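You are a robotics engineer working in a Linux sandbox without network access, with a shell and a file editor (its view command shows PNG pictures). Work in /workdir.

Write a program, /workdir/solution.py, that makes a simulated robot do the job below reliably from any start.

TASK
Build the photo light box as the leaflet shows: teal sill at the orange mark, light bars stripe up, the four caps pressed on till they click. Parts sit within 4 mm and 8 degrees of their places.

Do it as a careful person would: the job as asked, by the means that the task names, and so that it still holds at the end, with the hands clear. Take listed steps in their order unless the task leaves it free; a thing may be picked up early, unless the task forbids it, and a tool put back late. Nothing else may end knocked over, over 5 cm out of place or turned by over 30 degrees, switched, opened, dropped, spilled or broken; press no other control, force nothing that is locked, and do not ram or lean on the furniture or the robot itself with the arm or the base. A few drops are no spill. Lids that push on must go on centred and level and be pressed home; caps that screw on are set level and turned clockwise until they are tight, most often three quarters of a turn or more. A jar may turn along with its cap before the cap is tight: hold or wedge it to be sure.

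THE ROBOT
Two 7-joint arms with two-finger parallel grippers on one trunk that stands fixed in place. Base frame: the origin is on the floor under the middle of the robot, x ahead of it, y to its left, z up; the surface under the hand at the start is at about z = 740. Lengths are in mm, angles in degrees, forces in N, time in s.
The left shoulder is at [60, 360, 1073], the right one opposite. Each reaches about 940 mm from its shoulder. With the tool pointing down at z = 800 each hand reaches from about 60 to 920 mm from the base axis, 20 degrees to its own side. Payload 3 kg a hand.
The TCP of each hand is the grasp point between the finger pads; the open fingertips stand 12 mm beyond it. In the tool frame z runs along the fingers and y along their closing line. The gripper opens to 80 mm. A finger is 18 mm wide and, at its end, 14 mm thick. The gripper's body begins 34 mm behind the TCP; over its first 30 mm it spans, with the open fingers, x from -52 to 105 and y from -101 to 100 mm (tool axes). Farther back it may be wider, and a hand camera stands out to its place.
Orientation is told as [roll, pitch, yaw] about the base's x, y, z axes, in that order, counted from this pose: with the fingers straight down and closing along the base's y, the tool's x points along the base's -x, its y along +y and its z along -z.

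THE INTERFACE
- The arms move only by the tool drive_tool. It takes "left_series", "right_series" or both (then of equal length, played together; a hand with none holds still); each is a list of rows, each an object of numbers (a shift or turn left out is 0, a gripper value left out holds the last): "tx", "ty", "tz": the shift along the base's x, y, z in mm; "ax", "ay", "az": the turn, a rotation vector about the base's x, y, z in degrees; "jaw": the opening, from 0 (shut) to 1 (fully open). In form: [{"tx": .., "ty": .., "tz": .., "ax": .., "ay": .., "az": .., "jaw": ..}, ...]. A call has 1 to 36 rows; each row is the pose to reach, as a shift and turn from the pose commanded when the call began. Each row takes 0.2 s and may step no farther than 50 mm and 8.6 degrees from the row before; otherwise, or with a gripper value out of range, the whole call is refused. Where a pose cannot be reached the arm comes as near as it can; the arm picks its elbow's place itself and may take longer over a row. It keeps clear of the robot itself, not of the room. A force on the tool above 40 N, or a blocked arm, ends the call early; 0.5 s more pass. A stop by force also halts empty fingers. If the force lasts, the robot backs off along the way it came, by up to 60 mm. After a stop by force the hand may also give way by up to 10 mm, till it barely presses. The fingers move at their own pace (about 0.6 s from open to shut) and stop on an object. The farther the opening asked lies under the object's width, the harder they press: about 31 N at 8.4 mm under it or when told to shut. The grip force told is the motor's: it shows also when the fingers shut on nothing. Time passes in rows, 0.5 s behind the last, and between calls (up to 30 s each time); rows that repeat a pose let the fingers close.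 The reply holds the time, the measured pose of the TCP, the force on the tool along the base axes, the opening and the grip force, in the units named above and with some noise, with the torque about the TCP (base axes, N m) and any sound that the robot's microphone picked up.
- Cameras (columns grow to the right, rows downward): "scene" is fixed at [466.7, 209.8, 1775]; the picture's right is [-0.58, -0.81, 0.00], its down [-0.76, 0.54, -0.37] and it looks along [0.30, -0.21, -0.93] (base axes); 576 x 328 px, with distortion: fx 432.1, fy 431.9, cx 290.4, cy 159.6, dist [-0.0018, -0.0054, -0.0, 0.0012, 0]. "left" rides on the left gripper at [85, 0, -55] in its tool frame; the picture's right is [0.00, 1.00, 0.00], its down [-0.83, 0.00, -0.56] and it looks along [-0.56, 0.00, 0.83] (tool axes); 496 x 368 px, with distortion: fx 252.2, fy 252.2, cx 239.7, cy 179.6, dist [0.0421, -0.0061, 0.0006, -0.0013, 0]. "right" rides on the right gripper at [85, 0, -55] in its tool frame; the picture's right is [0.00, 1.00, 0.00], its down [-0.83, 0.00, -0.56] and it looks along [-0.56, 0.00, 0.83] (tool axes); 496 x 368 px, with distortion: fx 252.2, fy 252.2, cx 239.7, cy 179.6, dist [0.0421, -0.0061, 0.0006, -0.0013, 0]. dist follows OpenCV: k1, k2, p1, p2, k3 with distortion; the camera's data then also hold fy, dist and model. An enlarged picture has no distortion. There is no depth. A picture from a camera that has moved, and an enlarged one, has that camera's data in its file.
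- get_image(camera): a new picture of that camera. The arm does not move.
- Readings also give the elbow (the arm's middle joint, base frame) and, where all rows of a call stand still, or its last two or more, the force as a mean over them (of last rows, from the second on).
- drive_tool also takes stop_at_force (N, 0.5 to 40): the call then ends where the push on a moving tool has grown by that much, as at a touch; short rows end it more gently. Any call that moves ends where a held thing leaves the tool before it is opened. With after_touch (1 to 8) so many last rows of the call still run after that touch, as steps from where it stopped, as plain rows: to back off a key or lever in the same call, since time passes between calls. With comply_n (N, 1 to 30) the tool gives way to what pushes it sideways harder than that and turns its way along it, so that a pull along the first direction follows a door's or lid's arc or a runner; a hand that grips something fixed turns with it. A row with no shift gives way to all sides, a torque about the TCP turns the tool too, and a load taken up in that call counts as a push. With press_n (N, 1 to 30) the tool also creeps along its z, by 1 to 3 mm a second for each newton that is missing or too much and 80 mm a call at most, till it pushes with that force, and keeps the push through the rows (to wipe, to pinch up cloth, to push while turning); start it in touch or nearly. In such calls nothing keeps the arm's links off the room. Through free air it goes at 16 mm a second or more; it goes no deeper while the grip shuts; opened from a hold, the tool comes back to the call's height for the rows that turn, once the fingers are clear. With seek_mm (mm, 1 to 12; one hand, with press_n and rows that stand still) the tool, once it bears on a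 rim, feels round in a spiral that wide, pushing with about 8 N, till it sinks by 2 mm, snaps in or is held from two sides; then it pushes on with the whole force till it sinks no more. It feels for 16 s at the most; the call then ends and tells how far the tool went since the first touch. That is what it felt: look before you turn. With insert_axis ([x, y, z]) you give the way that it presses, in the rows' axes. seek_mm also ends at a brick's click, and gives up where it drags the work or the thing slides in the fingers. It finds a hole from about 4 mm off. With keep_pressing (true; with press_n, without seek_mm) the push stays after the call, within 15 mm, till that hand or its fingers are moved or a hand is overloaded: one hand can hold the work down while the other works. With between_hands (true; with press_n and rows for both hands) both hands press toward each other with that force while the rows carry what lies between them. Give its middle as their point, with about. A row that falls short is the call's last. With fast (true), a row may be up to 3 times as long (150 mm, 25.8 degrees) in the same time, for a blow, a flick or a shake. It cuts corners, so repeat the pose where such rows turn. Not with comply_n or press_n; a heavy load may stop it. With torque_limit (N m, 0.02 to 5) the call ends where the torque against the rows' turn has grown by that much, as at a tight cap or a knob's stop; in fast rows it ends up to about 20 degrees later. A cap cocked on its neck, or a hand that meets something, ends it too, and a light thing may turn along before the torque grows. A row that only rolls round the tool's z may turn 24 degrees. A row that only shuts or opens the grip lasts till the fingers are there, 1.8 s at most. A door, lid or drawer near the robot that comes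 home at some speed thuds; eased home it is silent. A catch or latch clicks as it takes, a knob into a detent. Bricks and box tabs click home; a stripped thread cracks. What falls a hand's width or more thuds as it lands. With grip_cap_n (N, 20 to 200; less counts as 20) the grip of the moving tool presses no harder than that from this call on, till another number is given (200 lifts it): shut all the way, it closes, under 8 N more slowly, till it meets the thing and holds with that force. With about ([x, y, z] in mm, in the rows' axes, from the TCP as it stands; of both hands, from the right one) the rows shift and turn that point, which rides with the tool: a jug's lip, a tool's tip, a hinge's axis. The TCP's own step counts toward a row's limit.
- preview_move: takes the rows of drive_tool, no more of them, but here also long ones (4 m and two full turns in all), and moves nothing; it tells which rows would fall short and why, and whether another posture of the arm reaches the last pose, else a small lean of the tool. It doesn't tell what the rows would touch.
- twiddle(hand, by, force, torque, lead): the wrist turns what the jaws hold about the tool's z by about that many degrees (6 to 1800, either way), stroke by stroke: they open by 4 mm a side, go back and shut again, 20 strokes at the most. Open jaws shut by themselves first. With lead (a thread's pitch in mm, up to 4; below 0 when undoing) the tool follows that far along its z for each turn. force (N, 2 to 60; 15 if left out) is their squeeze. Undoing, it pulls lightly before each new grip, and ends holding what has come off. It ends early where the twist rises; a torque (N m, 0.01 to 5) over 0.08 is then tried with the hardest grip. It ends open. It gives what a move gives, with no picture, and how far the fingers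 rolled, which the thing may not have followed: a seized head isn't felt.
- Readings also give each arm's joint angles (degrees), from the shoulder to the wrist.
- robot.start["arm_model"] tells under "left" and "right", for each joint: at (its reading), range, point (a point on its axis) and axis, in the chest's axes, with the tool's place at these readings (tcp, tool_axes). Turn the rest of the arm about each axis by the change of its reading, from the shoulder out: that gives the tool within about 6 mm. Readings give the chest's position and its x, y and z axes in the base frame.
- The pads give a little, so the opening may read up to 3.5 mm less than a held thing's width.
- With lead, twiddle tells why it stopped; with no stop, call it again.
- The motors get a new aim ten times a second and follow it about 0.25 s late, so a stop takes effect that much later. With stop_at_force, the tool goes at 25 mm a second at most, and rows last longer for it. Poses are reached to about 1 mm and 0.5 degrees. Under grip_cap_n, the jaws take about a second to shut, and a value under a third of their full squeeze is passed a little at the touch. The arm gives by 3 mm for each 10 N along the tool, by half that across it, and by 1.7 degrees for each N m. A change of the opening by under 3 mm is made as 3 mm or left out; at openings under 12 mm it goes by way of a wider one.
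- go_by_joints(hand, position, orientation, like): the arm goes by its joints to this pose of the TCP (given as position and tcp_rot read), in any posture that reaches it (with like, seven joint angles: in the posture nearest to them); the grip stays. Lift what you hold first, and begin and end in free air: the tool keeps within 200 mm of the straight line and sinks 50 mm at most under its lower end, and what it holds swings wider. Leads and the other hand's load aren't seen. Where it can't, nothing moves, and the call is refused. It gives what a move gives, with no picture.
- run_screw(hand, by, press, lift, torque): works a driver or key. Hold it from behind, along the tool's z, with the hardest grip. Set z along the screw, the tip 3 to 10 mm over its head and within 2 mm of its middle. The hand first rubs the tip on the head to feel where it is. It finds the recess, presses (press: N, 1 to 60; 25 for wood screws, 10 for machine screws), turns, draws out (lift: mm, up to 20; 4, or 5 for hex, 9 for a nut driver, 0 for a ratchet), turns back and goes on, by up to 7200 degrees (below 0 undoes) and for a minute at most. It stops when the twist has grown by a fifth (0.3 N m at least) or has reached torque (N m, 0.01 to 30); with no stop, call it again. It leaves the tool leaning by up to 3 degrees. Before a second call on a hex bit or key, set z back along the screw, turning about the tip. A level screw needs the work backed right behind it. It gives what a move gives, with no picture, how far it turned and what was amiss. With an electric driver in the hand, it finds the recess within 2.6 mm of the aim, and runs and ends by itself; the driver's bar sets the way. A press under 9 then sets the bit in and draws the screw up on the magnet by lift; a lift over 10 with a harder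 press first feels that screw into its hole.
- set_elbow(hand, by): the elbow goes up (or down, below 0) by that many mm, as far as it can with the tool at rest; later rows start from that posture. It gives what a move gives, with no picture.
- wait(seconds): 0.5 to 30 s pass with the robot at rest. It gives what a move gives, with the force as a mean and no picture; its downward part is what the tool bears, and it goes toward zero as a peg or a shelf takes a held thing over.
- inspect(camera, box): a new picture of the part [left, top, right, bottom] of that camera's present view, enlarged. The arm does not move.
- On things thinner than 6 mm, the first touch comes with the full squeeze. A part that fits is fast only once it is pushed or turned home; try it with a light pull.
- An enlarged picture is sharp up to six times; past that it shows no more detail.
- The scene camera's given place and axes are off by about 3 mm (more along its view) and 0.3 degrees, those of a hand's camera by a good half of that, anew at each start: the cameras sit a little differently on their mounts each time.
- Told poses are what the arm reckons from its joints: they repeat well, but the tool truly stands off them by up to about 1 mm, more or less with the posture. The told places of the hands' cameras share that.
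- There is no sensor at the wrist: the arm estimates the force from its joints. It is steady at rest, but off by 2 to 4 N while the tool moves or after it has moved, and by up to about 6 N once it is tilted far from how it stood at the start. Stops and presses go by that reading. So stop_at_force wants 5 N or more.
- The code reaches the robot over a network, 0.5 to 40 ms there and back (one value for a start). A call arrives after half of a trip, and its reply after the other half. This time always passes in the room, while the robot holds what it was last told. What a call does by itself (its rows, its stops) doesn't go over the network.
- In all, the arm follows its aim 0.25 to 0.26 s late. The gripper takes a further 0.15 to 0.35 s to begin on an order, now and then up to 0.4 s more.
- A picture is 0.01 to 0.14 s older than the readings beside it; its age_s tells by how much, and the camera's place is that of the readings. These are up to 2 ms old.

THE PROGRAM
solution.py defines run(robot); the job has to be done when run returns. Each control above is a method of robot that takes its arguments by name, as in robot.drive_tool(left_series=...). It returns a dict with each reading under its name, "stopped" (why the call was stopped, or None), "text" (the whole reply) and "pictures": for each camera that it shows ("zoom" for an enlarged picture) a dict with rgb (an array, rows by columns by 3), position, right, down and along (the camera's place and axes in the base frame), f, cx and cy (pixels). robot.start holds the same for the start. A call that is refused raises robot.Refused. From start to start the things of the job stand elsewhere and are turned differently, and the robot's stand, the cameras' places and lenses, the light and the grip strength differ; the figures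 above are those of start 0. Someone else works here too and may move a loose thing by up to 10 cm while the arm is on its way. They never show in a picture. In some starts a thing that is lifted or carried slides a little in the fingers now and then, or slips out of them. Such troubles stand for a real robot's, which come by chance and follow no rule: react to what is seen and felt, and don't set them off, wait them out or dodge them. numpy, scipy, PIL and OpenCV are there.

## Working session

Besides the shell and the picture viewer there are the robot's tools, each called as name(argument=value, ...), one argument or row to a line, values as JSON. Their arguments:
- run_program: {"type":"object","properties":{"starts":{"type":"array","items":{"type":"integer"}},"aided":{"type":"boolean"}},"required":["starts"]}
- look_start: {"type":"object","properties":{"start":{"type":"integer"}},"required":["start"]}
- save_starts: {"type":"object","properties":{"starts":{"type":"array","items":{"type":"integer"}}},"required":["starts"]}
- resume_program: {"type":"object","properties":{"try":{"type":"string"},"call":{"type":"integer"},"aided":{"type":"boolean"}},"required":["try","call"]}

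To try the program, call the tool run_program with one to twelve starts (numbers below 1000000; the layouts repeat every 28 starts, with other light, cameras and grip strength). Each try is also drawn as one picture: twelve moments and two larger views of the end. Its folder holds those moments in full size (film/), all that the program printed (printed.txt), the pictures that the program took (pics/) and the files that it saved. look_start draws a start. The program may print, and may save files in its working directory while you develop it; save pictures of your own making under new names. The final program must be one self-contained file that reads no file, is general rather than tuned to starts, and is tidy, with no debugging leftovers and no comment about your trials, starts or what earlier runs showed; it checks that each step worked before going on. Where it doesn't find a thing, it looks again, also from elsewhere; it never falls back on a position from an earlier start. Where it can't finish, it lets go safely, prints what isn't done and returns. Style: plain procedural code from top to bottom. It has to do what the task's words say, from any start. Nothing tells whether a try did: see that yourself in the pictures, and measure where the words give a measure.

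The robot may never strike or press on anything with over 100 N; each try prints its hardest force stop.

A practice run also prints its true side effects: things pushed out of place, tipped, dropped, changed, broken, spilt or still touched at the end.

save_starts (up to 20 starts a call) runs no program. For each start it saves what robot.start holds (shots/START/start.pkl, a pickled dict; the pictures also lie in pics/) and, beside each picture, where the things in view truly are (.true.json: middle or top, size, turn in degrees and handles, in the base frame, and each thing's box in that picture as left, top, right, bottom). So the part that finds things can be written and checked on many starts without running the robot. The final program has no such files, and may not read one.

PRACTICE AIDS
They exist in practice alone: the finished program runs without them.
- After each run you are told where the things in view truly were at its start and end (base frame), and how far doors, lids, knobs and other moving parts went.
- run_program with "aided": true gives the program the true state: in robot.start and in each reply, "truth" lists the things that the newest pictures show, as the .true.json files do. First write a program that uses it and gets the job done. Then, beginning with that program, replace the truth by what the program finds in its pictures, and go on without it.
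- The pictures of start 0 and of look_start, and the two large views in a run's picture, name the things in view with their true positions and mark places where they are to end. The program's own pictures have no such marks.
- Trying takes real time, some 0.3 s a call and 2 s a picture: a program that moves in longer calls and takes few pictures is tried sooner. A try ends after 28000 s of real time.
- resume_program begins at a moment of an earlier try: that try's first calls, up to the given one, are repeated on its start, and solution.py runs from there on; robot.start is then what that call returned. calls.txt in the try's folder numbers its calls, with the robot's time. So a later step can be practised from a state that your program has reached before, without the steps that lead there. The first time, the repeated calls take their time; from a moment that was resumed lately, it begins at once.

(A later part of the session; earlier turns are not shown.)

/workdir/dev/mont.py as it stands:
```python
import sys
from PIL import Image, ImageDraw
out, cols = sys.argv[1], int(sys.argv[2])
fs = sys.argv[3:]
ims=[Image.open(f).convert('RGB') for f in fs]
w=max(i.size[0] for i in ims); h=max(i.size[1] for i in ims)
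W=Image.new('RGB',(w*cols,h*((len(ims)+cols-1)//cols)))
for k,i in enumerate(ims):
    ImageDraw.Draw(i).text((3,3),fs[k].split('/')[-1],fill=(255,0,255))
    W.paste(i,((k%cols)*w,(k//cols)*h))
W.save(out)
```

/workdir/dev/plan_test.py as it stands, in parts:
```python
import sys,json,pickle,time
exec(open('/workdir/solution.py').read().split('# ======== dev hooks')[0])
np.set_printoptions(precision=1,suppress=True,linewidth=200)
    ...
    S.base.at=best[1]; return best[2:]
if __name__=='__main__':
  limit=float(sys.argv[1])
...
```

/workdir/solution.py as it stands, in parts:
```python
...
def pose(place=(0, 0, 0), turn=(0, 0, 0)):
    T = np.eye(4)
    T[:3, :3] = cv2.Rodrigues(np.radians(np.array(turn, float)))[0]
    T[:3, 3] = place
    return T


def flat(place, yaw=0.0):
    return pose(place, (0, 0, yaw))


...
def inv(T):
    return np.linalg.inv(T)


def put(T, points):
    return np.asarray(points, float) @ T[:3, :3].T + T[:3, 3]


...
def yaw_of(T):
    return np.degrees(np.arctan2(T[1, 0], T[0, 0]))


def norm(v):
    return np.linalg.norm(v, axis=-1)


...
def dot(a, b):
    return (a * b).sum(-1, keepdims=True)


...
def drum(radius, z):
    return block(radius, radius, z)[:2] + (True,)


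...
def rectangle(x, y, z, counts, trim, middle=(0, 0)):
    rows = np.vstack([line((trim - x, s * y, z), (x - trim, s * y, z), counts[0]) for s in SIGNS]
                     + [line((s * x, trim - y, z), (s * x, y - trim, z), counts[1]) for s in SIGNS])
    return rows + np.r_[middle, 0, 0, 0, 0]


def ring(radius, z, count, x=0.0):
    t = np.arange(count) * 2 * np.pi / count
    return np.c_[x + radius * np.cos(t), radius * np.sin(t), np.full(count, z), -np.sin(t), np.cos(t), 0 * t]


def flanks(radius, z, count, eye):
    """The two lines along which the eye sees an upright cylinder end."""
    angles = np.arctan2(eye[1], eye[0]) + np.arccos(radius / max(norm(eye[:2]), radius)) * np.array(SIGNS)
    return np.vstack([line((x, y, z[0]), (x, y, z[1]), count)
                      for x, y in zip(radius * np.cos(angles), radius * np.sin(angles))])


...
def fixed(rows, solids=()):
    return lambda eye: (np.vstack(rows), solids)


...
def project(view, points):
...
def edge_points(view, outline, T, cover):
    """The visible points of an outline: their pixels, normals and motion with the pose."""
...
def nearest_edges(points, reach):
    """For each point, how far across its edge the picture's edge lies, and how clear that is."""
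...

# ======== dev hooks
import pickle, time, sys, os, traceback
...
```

resume_program(
  try="009_start7",
  call=443,
)

```text
start 7: the program ran to its end; ended at 839 s after 173 calls; force stops 0; side effects: none; picture: runs/011_start7/film.png
truly, at the start (base frame, mm): light box base middle [764.0, -91.0, 762.0], turned -92.0 degrees; show plinth middle [578.0, 97.0, 759.0], turned 112.0 degrees; grooved post middle [829.0, 71.0, 827.0], turned -96.0 degrees; grooved post middle [856.0, -262.0, 827.0], turned -91.0 degrees; grooved post middle [759.0, 78.0, 827.0], turned -96.0 degrees; grooved post middle [786.0, -261.0, 827.0], turned -91.0 degrees; backdrop panel middle [848.0, 237.0, 800.0], turned -96.0 degrees; diffuser panel middle [793.0, 242.0, 800.0], turned -96.0 degrees; diffuser panel middle [739.0, 248.0, 800.0], turned -96.0 degrees; front sill middle [687.0, 253.0, 762.0], turned -96.0 degrees; side rail middle [637.0, 237.0, 760.0], turned -96.0 degrees; light bar middle [646.0, -370.0, 761.0], turned -91.0 degrees; side rail middle [585.0, 242.0, 760.0], turned -96.0 degrees; light bar middle [594.0, -369.0, 761.0], turned -91.0 degrees; diffuser roof middle [810.0, -418.0, 761.0], turned -91.0 degrees; corner cap middle [725.0, -279.0, 755.0], turned 95.0 degrees
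truly, at the end (base frame, mm): light box base middle [642.0, -53.0, 762.0], turned -97.0 degrees; show plinth middle [642.0, -53.0, 783.0], turned 78.0 degrees; grooved post middle [559.0, -119.0, 826.0], turned -97.0 degrees; grooved post middle [725.0, 13.0, 825.0], turned -97.0 degrees; backdrop panel middle [716.0, -62.0, 824.0], turned -97.0 degrees; diffuser panel middle [634.0, -127.0, 824.0], turned -7.0 degrees; diffuser panel middle [651.0, 22.0, 824.0], turned -7.0 degrees; front sill middle [567.0, -44.0, 786.0], turned -97.0 degrees; side rail middle [633.0, -128.0, 882.0], turned -7.0 degrees; light bar middle [567.0, -44.0, 891.0], turned -96.0 degrees; side rail middle [650.0, 22.0, 882.0], turned -7.0 degrees; light bar middle [717.0, -62.0, 891.0], turned -97.0 degrees; diffuser roof middle [643.0, -53.0, 894.0], turned -97.0 degrees; corner cap middle [725.0, 13.0, 903.0], turned 115.0 degrees; corner cap middle [576.0, 30.0, 903.0], turned -57.0 degrees; corner cap middle [708.0, -136.0, 903.0], turned -19.0 degrees
 1.81]] [-2.6, -0.6, 28.6] False
time: 802.3
left_position: [398.3, 469.5, 1092.9]
left_tcp_rot: [0.0, -0.2, 15.0]
left_force: [-0.6, -0.4, 0.3]
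left_wrist_torque: [-0.03, 0.0, -0.08]
left_grip_width: 35.6
left_grip_force: 0.1
left_joint angles: [3.0, -37.7, -18.5, 149.0, -12.1, 67.4, 7.9]
left_elbow: [-70.0, 392.9, 1370.9]
right_position: [561.3, -117.1, 910.2]
right_tcp_rot: [-0.1, -10.9, 38.7]
right_force: [-2.6, -0.6, 28.6]
right_wrist_torque: [-0.05, 0.06, 0.09]
right_grip_width: 16.9
right_grip_force: 27.5
right_joint angles: [11.2, 12.3, 14.1, 133.3, -1.0, 24.2, -13.1]
right_elbow: [198.9, -312.0, 1365.0]
right joints allow a turn about the tool's z of: [140.0, -240.0]
chest position: [-0.6, 0.0, 1073.0]
chest axes: [[1.0, 0.0, 0.0006], [0.0, 1.0, -0.0001], [-0.0006, 0.0001, 1.0]]
  fit32 measure sup 0.76 at [ 558.81 -119.02  897.13] d [-1.14 -0.4   2.49] [ 0.05  0.18 -0.  ] doubt [0.4  0.09 0.39 0.53 0.55 1.  ]
== checkpoint cap call 593 t 807.5
PLAN roof right 0.075408871526305 0 [ 0.  0. 20.] 0 0
  fit33 measure sup 0.76 at [ 809.37 -418.18  748.92] d [ 0.83 -0.18  2.55] [0.49 0.33 0.18] doubt [0.08 0.14 0.16 0.15 0.16 0.12]
  fit34 measure sup 0.74 at [ 809.04 -418.6   748.66] d [ 0.42 -0.33 -0.26] [-0.14  0.02  0.05] doubt [0.09 0.08 0.09 0.11 0.1  0.09]
   width 21.1
  fit35 measure_in_hand sup 0.75 at [ 808.83 -419.    798.52] d [0.46 0.22 0.17] [0.1  0.55 0.04] doubt [0.09 0.14 0.09 0.09 0.14 0.1 ]
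  fit36 measure_in_hand sup 0.75 at [ 808.81 -419.    798.52] d [0.48 0.23 0.17] [0.1  0.57 0.04] doubt [0.1  0.16 0.1  0.1  0.16 0.1 ]
  fit37 measure_in_hand sup 0.68 at [642.45 -52.12 939.07] d [-0.03  0.03  0.03] [0.01 0.05 0.01] doubt [0.1  0.16 0.1  0.1  0.15 0.11]
  fit38 measure_in_hand sup 0.68 at [642.46 -52.1  939.08] d [-0.04  0.05  0.02] [0.02 0.06 0.01] doubt [0.11 0.18 0.11 0.11 0.17 0.11]
   aligned [[-84.22  -0.17  18.83]
 [ 83.78   0.3   18.33]] [0.12 0.17 0.16]
  STOP 611 stopped in row 11 (right hand): the force on the tool changed by as much as was asked; the commanded pose now lies on the row's line, as far along as the tool got
   lowered stopped in row 11 (right hand): the force on the tool changed by as much as was asked; the commanded pose now lies on the row's line, as far along as the tool got [[-85.26   0.27   7.96]
 [ 82.74   0.74   7.61]] [0.0, 0.2, -1.0]
  fit39 measure sup 0.92 at [642.79 -52.85 881.66] d [0.11 0.72 2.02] [ 0.11  0.23 -0.08] doubt [0.07 0.09 0.15 0.16 0.14 0.1 ]
== checkpoint roof call 616 t 839.0
```

```bash
cd /workdir/runs/011_start7 && sed -e 's/stopped in row \([0-9]*\).*tool got/ROW \1/' -e 's/ doubt.*//' printed.txt | grep -v -E '^(left_|right_|chest|time|right j)' | cut -c1-190; python3 ../../dev/mont.py ../../m.png 4 fit00{5,6,7,8}.jpg fit03{2,3,5,7,9}.jpg $(ls pics/*zoom.png | tail -3 | head -2) $(ls pics/*zoom.png | tail -10 | head -1); head -5 joints.txt
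```

```text
PLAN cap right 5.910887227246049 0 [ 0.  0. 10.] 0 0
  fit1 measure sup 0.69 at [ 725.77 -278.55  747.9 ] d [-3.41 -1.42  0.47] [ 0.01 -0.01 -0.  ]
  fit2 measure sup 0.64 at [ 725.88 -278.36  748.01] d [0.12 0.17 0.11] [ 0.  0. -0.]
   width 17.4
  fit3 measure_in_hand sup 0.61 at [ 726.78 -278.49  788.12] d [-0.28 -0.02 -0.52] [-0.   0.1 -0. ]
  fit4 measure_in_hand sup 0.64 at [ 726.36 -278.59  788.47] d [ 0.15 -0.09 -0.87] [-0.07  1.18 -0.  ]
  fit5 measure sup 0.84 at [725.14  13.12 877.73] d [-0.58 -1.14  0.14] [ 0.01 -0.11  0.07]
  fit6 measure_in_hand sup 0.55 at [724.83  13.05 938.03] d [ 0.01 -0.05 -0.03] [-0.01  0.15  0.  ]
  fit7 measure_in_hand sup 0.61 at [724.46  12.83 938.38] d [ 0.44 -0.1  -0.38] [-0.03  1.78  0.  ]
   aligned [[ 0.35  0.01 13.51]] [-0.28  0.04  0.3 ]
   lowered None [[0.88 0.15 2.61]] [-1.1, 1.1, 5.1]
   press [[1.24 0.41 2.52]] [-1.6, 0.3, 8.0] False
   press [[1.5  0.22 2.42]] [-1.3, 0.1, 9.5] False
   press [[ 1.81 -0.14  2.42]] [-1.4, 0.4, 10.6] False
  TEXT 468 heard: snap
   press [[1.74 0.33 1.62]] [-1.6, 0.3, 13.5] False
   press [[1.93 0.25 1.62]] [-2.0, 0.6, 14.8] False
   press [[2.11 0.17 1.62]] [-2.4, 0.3, 17.7] False
   press [[2.17 0.26 1.62]] [-2.5, 0.6, 21.2] False
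   press [[2.05 0.41 1.62]] [-1.3, 0.6, 22.1] False
   press [[2.19 0.26 1.62]] [-2.5, 0.9, 25.3] False
   press [[2.29 0.42 1.62]] [-2.0, 0.2, 26.6] False
   press [[2.52 0.43 1.72]] [-2.8, -0.3, 29.5] False
  fit8 measure sup 0.74 at [724.91  12.67 896.41] d [-0.39 -0.32  1.78] [ 0.03  0.13 -0.  ]
== checkpoint cap call 480 t 670.9
PLAN cap right 6.2883667363342575 0 [ 0.  0. 10.] 0 0
  fit9 measure sup 0.71 at [ 722.54 -410.29  747.94] d [ 1.35 -0.53  0.5 ] [ 0. -0. -0.]
  fit10 measure sup 0.68 at [ 722.34 -410.52  748.02] d [-0.18 -0.24  0.08] [ 0.  0. -0.]
   width 17.2
  fit11 measure_in_hand sup 0.61 at [ 723.02 -409.96  787.77] d [-0.2  -0.04 -0.37] [ 0.    0.21 -0.  ]
  fit12 measure_in_hand sup 0.64 at [ 722.5  -409.95  788.16] d [ 0.32 -0.06 -0.76] [-0.    1.44 -0.  ]
  fit13 measure sup 0.71 at [ 707.31 -135.92  877.74] d [-0.51  0.39  0.17] [ 0.07 -0.04 -0.6 ]
  fit14 measure_in_hand sup 0.58 at [ 707.36 -135.58  937.43] d [-0.02 -0.01 -0.03] [ 0.01  0.14 -0.  ]
  fit15 measure_in_hand sup 0.62 at [ 707.03 -135.74  937.71] d [ 0.34 -0.03 -0.32] [-0.    1.66 -0.  ]
   aligned [[-0.05  0.17 13.7 ]] [0.09 0.14 0.27]
  STOP 497 ROW 15
   lowered ROW 15 [[ 0.21 -0.18  2.9 ]] [2.7, 1.3, 0.5]
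   press [[ 0.46 -0.16  2.9 ]] [2.4, 1.1, 3.4] False
   press [[ 0.44 -0.26  2.8 ]] [1.6, 0.9, 5.1] False
   press [[ 1.08 -0.11  2.9 ]] [0.6, 0.8, 7.9] False
   press [[ 1.17 -0.15  2.8 ]] [0.7, 0.9, 9.9] False
   press [[1.17 0.3  2.8 ]] [0.9, 1.4, 10.7] False
   press [[ 1.88 -0.11  2.6 ]] [0.9, 0.5, 13.9] False
  TEXT 505 heard: snap
   press [[1.04 0.11 1.8 ]] [1.1, 0.1, 14.5] False
   press [[ 1.5  -0.06  1.8 ]] [-0.2, 0.4, 17.3] False
   press [[ 1.21 -0.06  1.8 ]] [-0.8, 0.1, 19.0] False
   press [[ 1.6 -0.2  1.6]] [-3.7, 1.3, 22.2] False
   press [[ 1.6  -0.22  1.6 ]] [-3.3, 1.1, 24.0] False
   press [[ 1.86 -0.11  1.6 ]] [-4.4, 0.7, 27.1] False
  fit16 measure sup 0.72 at [ 707.65 -135.82  896.49] d [ 0.36 -0.04  1.85] [ 0.02  0.14 -0.  ]
== checkpoint cap call 515 t 713.2
PLAN cap right 6.414007374070124 0 [ 0.  0. 10.] 0 0
  fit17 measure sup 0.69 at [ 701.93 -336.07  747.91] d [ 1.04 -0.68  0.48] [-0.   -0.01 -0.  ]
  fit18 measure sup 0.66 at [ 701.82 -336.2   747.99] d [-0.12 -0.11  0.08] [ 0.  0. -0.]
   width 17.2
  fit19 measure_in_hand sup 0.62 at [ 702.03 -335.62  787.91] d [-0.01 -0.03 -0.01] [-0.01  0.18  0.  ]
  fit20 measure_in_hand sup 0.64 at [ 701.75 -335.65  788.15] d [ 0.27 -0.03 -0.25] [-0.01  1.4   0.  ]
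  fit21 measure sup 0.84 at [576.48  30.16 876.78] d [-0.87 -3.02  0.12] [ 0.01 -0.17 -0.34]
  fit22 measure_in_hand sup 0.56 at [576.23  30.12 938.94] d [-0.01 -0.01 -0.04] [0.   0.26 0.  ]
  fit23 measure_in_hand sup 0.64 at [575.95  29.88 939.24] d [ 0.35 -0.02 -0.35] [-0.01  1.77  0.  ]
   aligned [[ 0.2   0.21 14.12]] [0.   0.34 0.22]
  STOP 532 ROW 15
   lowered ROW 15 [[0.9  0.29 2.92]] [-0.6, 1.1, -0.5]
   press [[0.5  0.24 2.82]] [-0.2, 1.2, 2.2] False
   press [[0.02 0.12 3.02]] [-0.6, 2.1, 4.6] False
   press [[0.6  0.18 2.92]] [-0.1, 1.1, 7.2] False
   press [[1.26 0.18 2.82]] [0.0, 1.2, 8.6] False
   press [[1.54 0.22 2.72]] [0.3, 1.3, 11.2] False
  TEXT 539 heard: snap
   press [[1.54 0.22 1.62]] [-0.3, 2.1, 12.9] False
   press [[1.29 0.18 1.62]] [-0.5, 0.1, 14.3] False
   press [[1.93 0.33 1.52]] [0.6, 1.7, 18.5] False
   press [[2.52 0.39 1.43]] [0.2, 1.9, 20.9] False
   press [[3.1  0.43 1.03]] [0.2, 1.1, 23.4] False
   press [[3.13 0.43 0.93]] [0.4, 1.1, 25.3] False
   press [[3.33 0.55 0.93]] [0.1, 1.0, 27.2] False
  fit24 measure sup 0.78 at [575.64  30.17 896.99] d [-0.66  0.53  2.35] [-0.1   0.29 -0.  ]
== checkpoint cap call 550 t 755.8
PLAN cap right 6.242982689077463 -10 [ 0.    0.   11.52] 0 0
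  fit25 measure sup 0.71 at [ 690.58 -484.83  747.64] d [ 1.8  -0.32  0.21] [ 0.01 -0.01 -0.  ]
  fit26 measure sup 0.67 at [ 690.61 -485.26  747.92] d [ 0.15 -0.41  0.27] [ 0. -0. -0.]
   width 16.9
  fit27 measure_in_hand sup 0.60 at [ 690.04 -484.62  789.54] d [-0.17 -0.03 -0.37] [-0.01  0.13  0.  ]
  fit28 measure_in_hand sup 0.66 at [ 689.19 -484.39  790.  ] d [ 0.61 -0.05 -0.97] [-0.03  1.18  0.  ]
  fit29 measure sup 0.85 at [ 559.46 -118.    877.27] d [-0.14  0.55  0.28] [0.1  0.05 0.19]
  fit30 measure_in_hand sup 0.60 at [ 559.02 -117.8   939.55] d [-0.01  0.04 -0.1 ] [ 0.06  0.17 -0.01]
  fit31 measure_in_hand sup 0.66 at [ 556.01 -120.5   941.87] d [ 3.54 -0.17 -3.12] [ 0.07 -2.81 -0.  ]
   aligned [[ 0.43 -0.48 13.4 ]] [ 0.05 -0.    0.26]
  STOP 576 ROW 13
   lowered ROW 13 [[ 0.77 -0.37  3.2 ]] [0.0, 1.1, -0.8]
   press [[ 0.23 -0.43  3.  ]] [0.8, 1.4, 2.1] False
   press [[ 0.76 -0.45  3.  ]] [-0.5, 1.7, 3.3] False
   press [[1.08 0.06 2.91]] [-0.2, -0.9, 6.9] False
   press [[ 1.29 -0.35  2.81]] [-0.4, -0.1, 8.4] False
   press [[ 1.68 -0.66  2.71]] [-0.6, 0.3, 10.2] False
  TEXT 583 heard: snap
   press [[ 1.37 -0.41  1.81]] [-1.1, -0.6, 12.6] False
   press [[ 1.91 -0.56  1.71]] [-2.0, -0.4, 14.5] False
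   press [[ 2.04 -0.29  1.71]] [-0.8, 0.8, 19.2] False
   press [[ 1.99 -0.48  1.61]] [-2.2, 0.8, 21.3] False
   press [[ 2.43 -0.58  1.61]] [-3.2, 0.5, 26.8] False
   press [[ 3.08 -0.46  1.81]] [-2.6, -0.6, 28.6] False
  fit32 measure sup 0.76 at [ 558.81 -119.02  897.13] d [-1.14 -0.4   2.49] [ 0.05  0.18 -0.  ]
== checkpoint cap call 593 t 807.5
PLAN roof right 0.075408871526305 0 [ 0.  0. 20.] 0 0
  fit33 measure sup 0.76 at [ 809.37 -418.18  748.92] d [ 0.83 -0.18  2.55] [0.49 0.33 0.18]
  fit34 measure sup 0.74 at [ 809.04 -418.6   748.66] d [ 0.42 -0.33 -0.26] [-0.14  0.02  0.05]
   width 21.1
  fit35 measure_in_hand sup 0.75 at [ 808.83 -419.    798.52] d [0.46 0.22 0.17] [0.1  0.55 0.04]
  fit36 measure_in_hand sup 0.75 at [ 808.81 -419.    798.52] d [0.48 0.23 0.17] [0.1  0.57 0.04]
  fit37 measure_in_hand sup 0.68 at [642.45 -52.12 939.07] d [-0.03  0.03  0.03] [0.01 0.05 0.01]
  fit38 measure_in_hand sup 0.68 at [642.46 -52.1  939.08] d [-0.04  0.05  0.02] [0.02 0.06 0.01]
   aligned [[-84.22  -0.17  18.83]
 [ 83.78   0.3   18.33]] [0.12 0.17 0.16]
  STOP 611 ROW 11
   lowered ROW 11 [[-85.26   0.27   7.96]
 [ 82.74   0.74   7.61]] [0.0, 0.2, -1.0]
  fit39 measure sup 0.92 at [642.79 -52.85 881.66] d [0.11 0.72 2.02] [ 0.11  0.23 -0.08]
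== checkpoint roof call 616 t 839.0
444 drive_tool [629.8, -512.9, 1072.6] [99.1, -20.8, -107.0, 108.2, -21.6, 67.2, 14.8] [-0.3, 0.2, -1.6]
445 go_by_joints [629.3, -513.0, 1072.9] [-10.5, 7.2, -4.7, 109.1, 0.6, 63.9, -0.5] [1.2, 2.9, -0.7]
446 drive_tool [629.5, -512.9, 1072.8] [-10.5, 7.2, -4.8, 109.1, 0.6, 63.9, -0.5] [1.1, 2.8, -0.9]
447 drive_tool [729.3, -276.7, 820.5] [3.9, 40.7, 3.6, 97.8, -3.5, 41.4, 5.1] [-1.5, 1.1, -1.3]
449 drive_tool [725.6, -278.6, 781.9] [3.9, 44.8, 3.3, 96.9, -3.6, 38.8, 5.0] [0.3, 1.4, -2.7]
```

View /workdir/m.png

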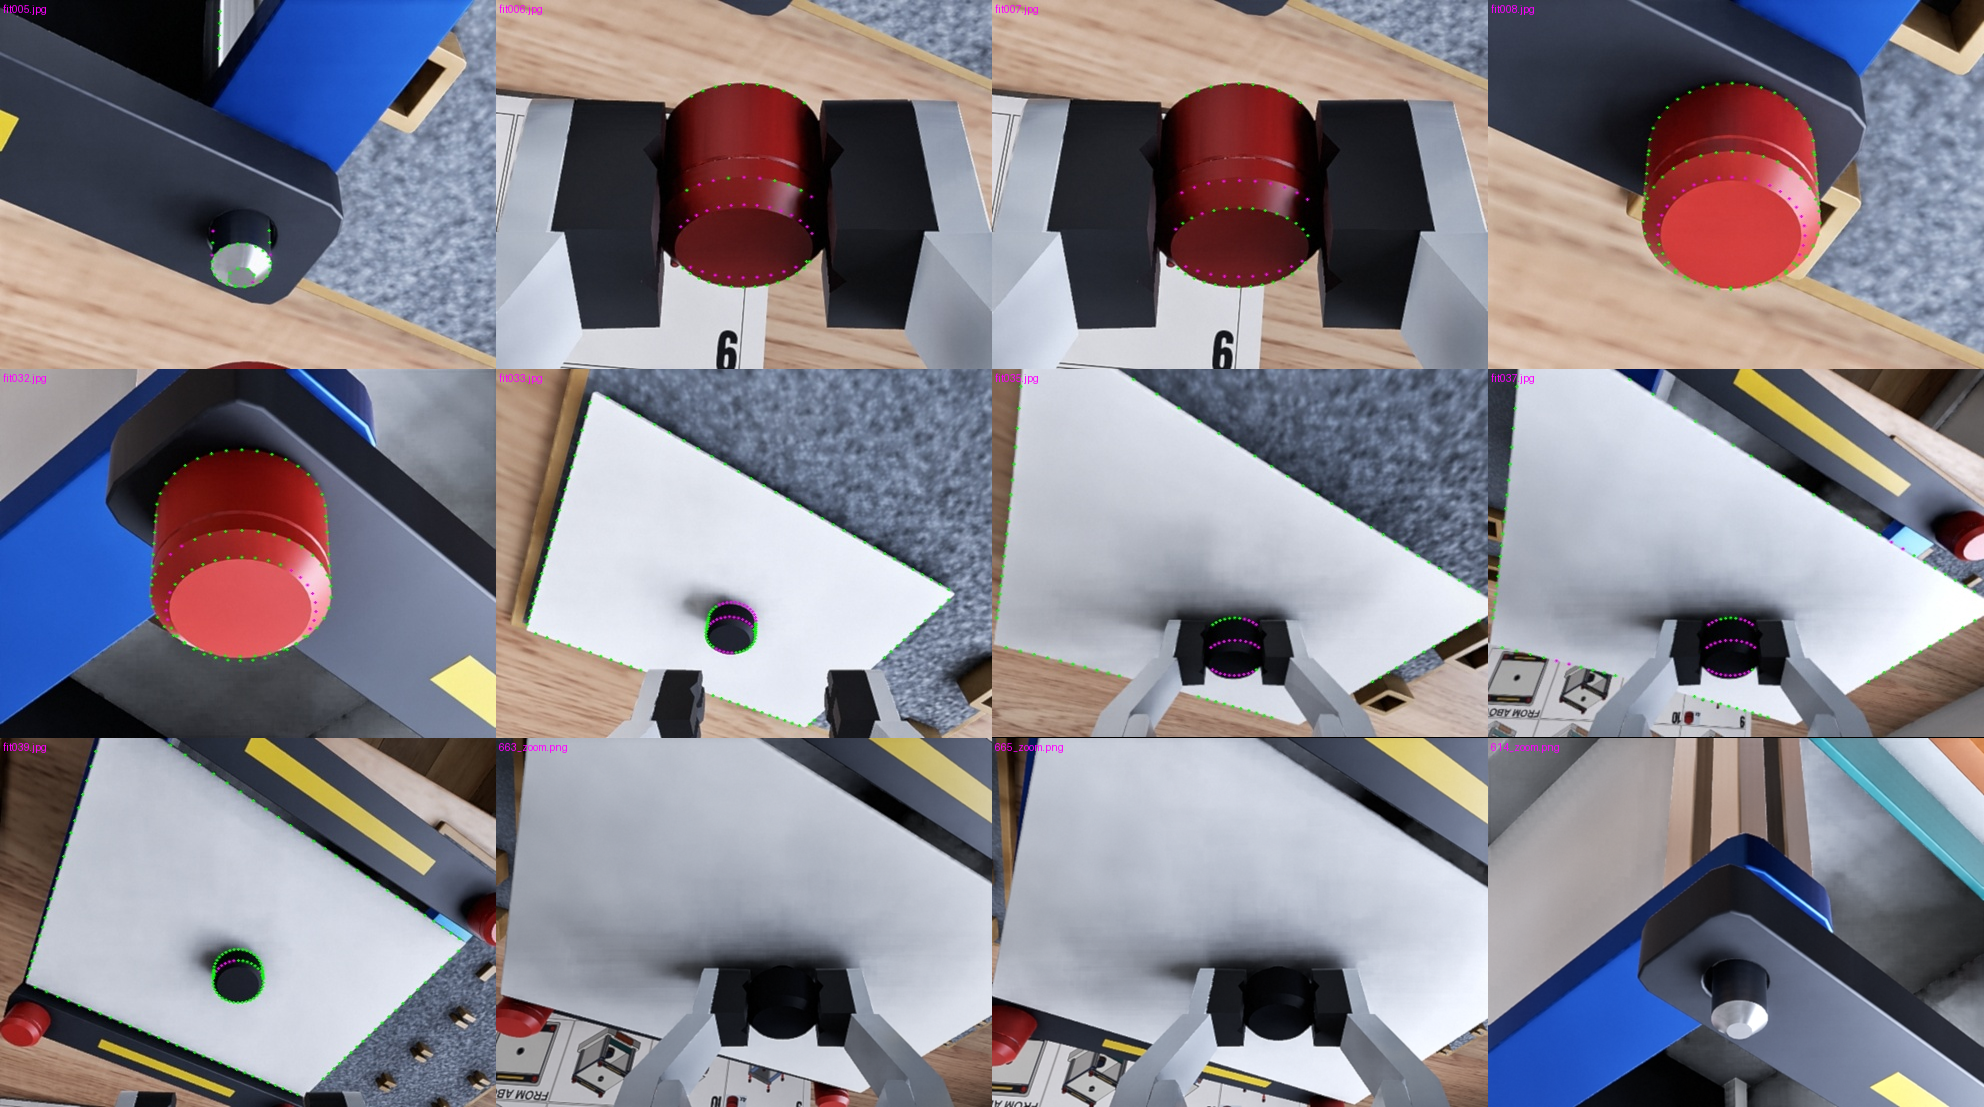

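```bash
cd /workdir && cat > dev/bundle.py <<'E'
import sys,pickle,glob
exec(open('/workdir/solution.py').read().split('# ======== dev hooks')[0])
np.set_printoptions(precision=2,suppress=True,linewidth=200)
def load(runs,kinds,who=('measure',)):
    out=[]
    for r in runs:
        for f in sorted(glob.glob(f'/workdir/runs/{r}*/fit*.pkl')):
            d=pickle.load(open(f,'rb'))
            k=d['part'].kind if d.get('part') is not None and d['who'].startswith('measure') else (d['kind'] or [None])[0]
            if k in kinds and d['who'] in who:
                for v in d['views']: v['image']=v['image'].astype(np.float32)
                d['at']=d['T']@inv(d['pivot']) if d.get('pivot') is not None else d['T']; d['file']=f; d['k']=k; out.append(d)
    return out
def bundle(data,make,p0,prior,names,level=True,zs=None,its=4,reach=(0.8,0.6,0.5,0.4)):
    p=np.array(p0,float); Ts=[]
    for d in data:
        T=d['at']
        if level:
            z=T[2,3] if zs is None else min(zs,key=lambda z:abs(z-T[2,3]))
            T=flat((T[0,3],T[1,3],z),yaw_of(T))
        Ts.append(T)
    X=np.zeros((len(data),6)); sp=np.array([5,5,0.3 if zs else 3,0.15 if level else 2,0.15 if level else 2,2])
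    for r in reach:
        M=[]
        for d,T,x in zip(data,Ts,X):
            v=d['views'][0]; A=T@pose(x[:3],x[3:]); pts=edge_points(v,make(p),A,d['cover'])
            eye=put(inv(A),v['eye'][:3,3]); rows=make(p)(eye)[0]
            idx=[np.argmin(norm(rows-q)) for q in pts['rows']]
            o,c=nearest_edges(pts,r); M.append((v,eye,np.array(idx),pts['pixels']+o[:,None]*pts['across'],pts['across'],np.sqrt(c)/max(1,0.25*pts['scale']),pts['scale']))
        def res(y,raw=False):
            q=y[:len(p)]; XX=y[len(p):].reshape(-1,6); out=[(q-p0)/prior,(XX/sp).ravel()]; R=[]
            f=make(q)
            for (v,eye,idx,px,ac,w,sc),T,x in zip(M,Ts,XX):
                e=dot(project(v,put(T@pose(x[:3],x[3:]),f(eye)[0][idx,:3]))-px,ac)[:,0]; R.append(e/sc)
                e=e*w; out.append(e/np.sqrt(1+np.abs(e)))
            return R if raw else np.concatenate(out)
        y=least_squares(res,np.r_[p,X.ravel()],max_nfev=8).x; p=y[:len(p)]; X=y[len(p):].reshape(-1,6)
    print(dict(zip(names,p.round(2))))
    for d,x,e in zip(data,X,res(y,True)): print('  ',d['file'][-22:],x,'med mm',np.median(np.abs(e)).round(3))
    return p
if __name__=='__main__':
    R=['009','011']
    mk=lambda h:(lambda p: fixed([rectangle(p[0],p[1],h-p[2],(36,8),4),ring(p[3],h-p[4],20,p[5]),ring(p[3],h-p[4],20,-p[5])]+([rectangle(p[6],p[7],h+p[8],(16,4),0.7)] if h==10 else [])))
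    n='hl hw bev hole holebev pitch sl sw sz'.split()
    bundle(load(R,['rail']),mk(8),[87,11,0,4.65,0,75,40.3,3.3,0],np.full(9,.7),n,zs=[756,878])
    bundle(load(R,['bar']),mk(10),[87,11,0,4.65,0,75,40.3,3.3,0],np.full(9,.7),n,zs=[756,886])
    mk=lambda p:(lambda eye:(np.vstack([ring(p[0],p[1],36),ring(p[2],p[3],36),ring(p[4],p[5],36),flanks(p[6],(1,11),6,eye)]),[drum(8.9,(0.5,11.5))]))
    bundle(load(R,['cap']),mk,[7.1,14,9,12,9,0,9],np.full(7,.5),'rt zt rr zr rf zf r'.split(),zs=[748,896])
    mk=lambda p:(lambda eye:(np.vstack([ring(p[0],p[1],48),ring(p[2],p[3],48),ring(p[4],p[5],48),flanks(p[6],(1,20),6,eye)]),[drum(26.5,(0.5,21))]))
    bundle(load(R+['008'],['plinth']),mk,[24,22,26,22,27,0,27],np.full(7,.5),'rt zt rr zr rf zf r'.split(),zs=[748,772])
E
python3 dev/bundle.py
```

```text
{'hl': np.float64(87.26), 'hw': np.float64(10.94), 'bev': np.float64(-0.57), 'hole': np.float64(4.75), 'holebev': np.float64(-0.65), 'pitch': np.float64(75.41), 'sl': np.float64(40.3), 'sw': np.float64(3.3), 'sz': np.float64(0.0)}
   /009_start7/fit077.pkl [-0.01 -0.    0.07  0.   -0.02  0.02] med mm 0.145
   /009_start7/fit078.pkl [ 0.19 -0.01  0.11 -0.   -0.07 -0.03] med mm 0.063
   /009_start7/fit085.pkl [ 0.06  0.01 -0.1  -0.   -0.06 -0.04] med mm 0.074
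   /009_start7/fit086.pkl [-0.05 -0.01  0.02  0.01 -0.02 -0.  ] med mm 0.128
   /009_start7/fit087.pkl [ 0.18 -0.02  0.15  0.   -0.05 -0.06] med mm 0.059
   /009_start7/fit094.pkl [ 0.12 -0.01 -0.02  0.   -0.05 -0.04] med mm 0.115
{'hl': np.float64(87.58), 'hw': np.float64(10.82), 'bev': np.float64(-0.5), 'hole': np.float64(4.75), 'holebev': np.float64(-0.52), 'pitch': np.float64(75.67), 'sl': np.float64(40.55), 'sw': np.float64(3.03), 'sz': np.float64(0.38)}
   /009_start7/fit095.pkl [ 0.21 -0.01 -0.02  0.   -0.05  0.02] med mm 0.047
   /009_start7/fit096.pkl [ 0.11 -0.09  0.18  0.01 -0.06 -0.02] med mm 0.095
   /009_start7/fit103.pkl [-0.19  0.02  0.06  0.    0.04  0.02] med mm 0.103
   /009_start7/fit104.pkl [ 0.18  0.02  0.04 -0.   -0.07 -0.03] med mm 0.055
   /009_start7/fit105.pkl [ 0.22 -0.04 -0.03  0.   -0.08 -0.03] med mm 0.07
   /009_start7/fit112.pkl [-0.13  0.01  0.03  0.    0.05 -0.04] med mm 0.089
{'rt': np.float64(7.06), 'zt': np.float64(14.35), 'rr': np.float64(9.1), 'zr': np.float64(12.27), 'rf': np.float64(9.18), 'zf': np.float64(0.54), 'r': np.float64(9.11)}
   /009_start7/fit113.pkl [-0.21 -0.02 -0.1   0.01 -0.03 -0.  ] med mm 0.028
   /009_start7/fit114.pkl [-0.51 -0.04  0.18  0.02 -0.01  0.  ] med mm 0.031
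   /011_start7/fit001.pkl [-0.19  0.02 -0.15  0.01 -0.02 -0.  ] med mm 0.029
   /011_start7/fit002.pkl [-0.54 -0.06  0.19  0.01 -0.01 -0.  ] med mm 0.03
   /011_start7/fit008.pkl [ 0.18 -0.03  0.04  0.02  0.   -0.  ] med mm 0.026
   /011_start7/fit009.pkl [-0.23 -0.02 -0.08  0.02 -0.03  0.  ] med mm 0.028
   /011_start7/fit010.pkl [-0.43 -0.05  0.11  0.02 -0.04 -0.  ] med mm 0.028
   /011_start7/fit016.pkl [ 0.26 -0.01 -0.01  0.02  0.01  0.  ] med mm 0.019
   /011_start7/fit017.pkl [-0.24 -0.04 -0.07  0.01 -0.02 -0.  ] med mm 0.026
   /011_start7/fit018.pkl [-0.58 -0.06  0.2   0.02 -0.02  0.  ] med mm 0.029
   /011_start7/fit024.pkl [ 0.54  0.    0.02  0.01 -0.03  0.  ] med mm 0.025
   /011_start7/fit025.pkl [-0.38  0.   -0.13  0.02 -0.01 -0.  ] med mm 0.025
   /011_start7/fit026.pkl [-0.96 -0.07  0.12  0.02  0.   -0.  ] med mm 0.043
   /011_start7/fit032.pkl [ 0.7  -0.02  0.1   0.05 -0.02 -0.  ] med mm 0.039
{'rt': np.float64(24.12), 'zt': np.float64(22.58), 'rr': np.float64(26.18), 'zr': np.float64(22.49), 'rf': np.float64(27.11), 'zf': np.float64(0.44), 'r': np.float64(27.05)}
   /009_start7/fit001.pkl [ 0.21  0.02 -0.24  0.01 -0.05  0.  ] med mm 0.04
   /009_start7/fit002.pkl [ 0.32  0.01  0.49  0.04 -0.21 -0.  ] med mm 0.047
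   /009_start7/fit008.pkl [ 0.22 -0.01  0.07  0.04 -0.04 -0.  ] med mm 0.043
   /008_start7/fit001.pkl [ 0.24  0.03 -0.14  0.01 -0.07  0.  ] med mm 0.038
   /008_start7/fit002.pkl [ 0.29 -0.01  0.36  0.06 -0.21  0.  ] med mm 0.043
   /008_start7/fit006.pkl [ 0.21  0.01  0.    0.04 -0.05 -0.  ] med mm 0.047
```

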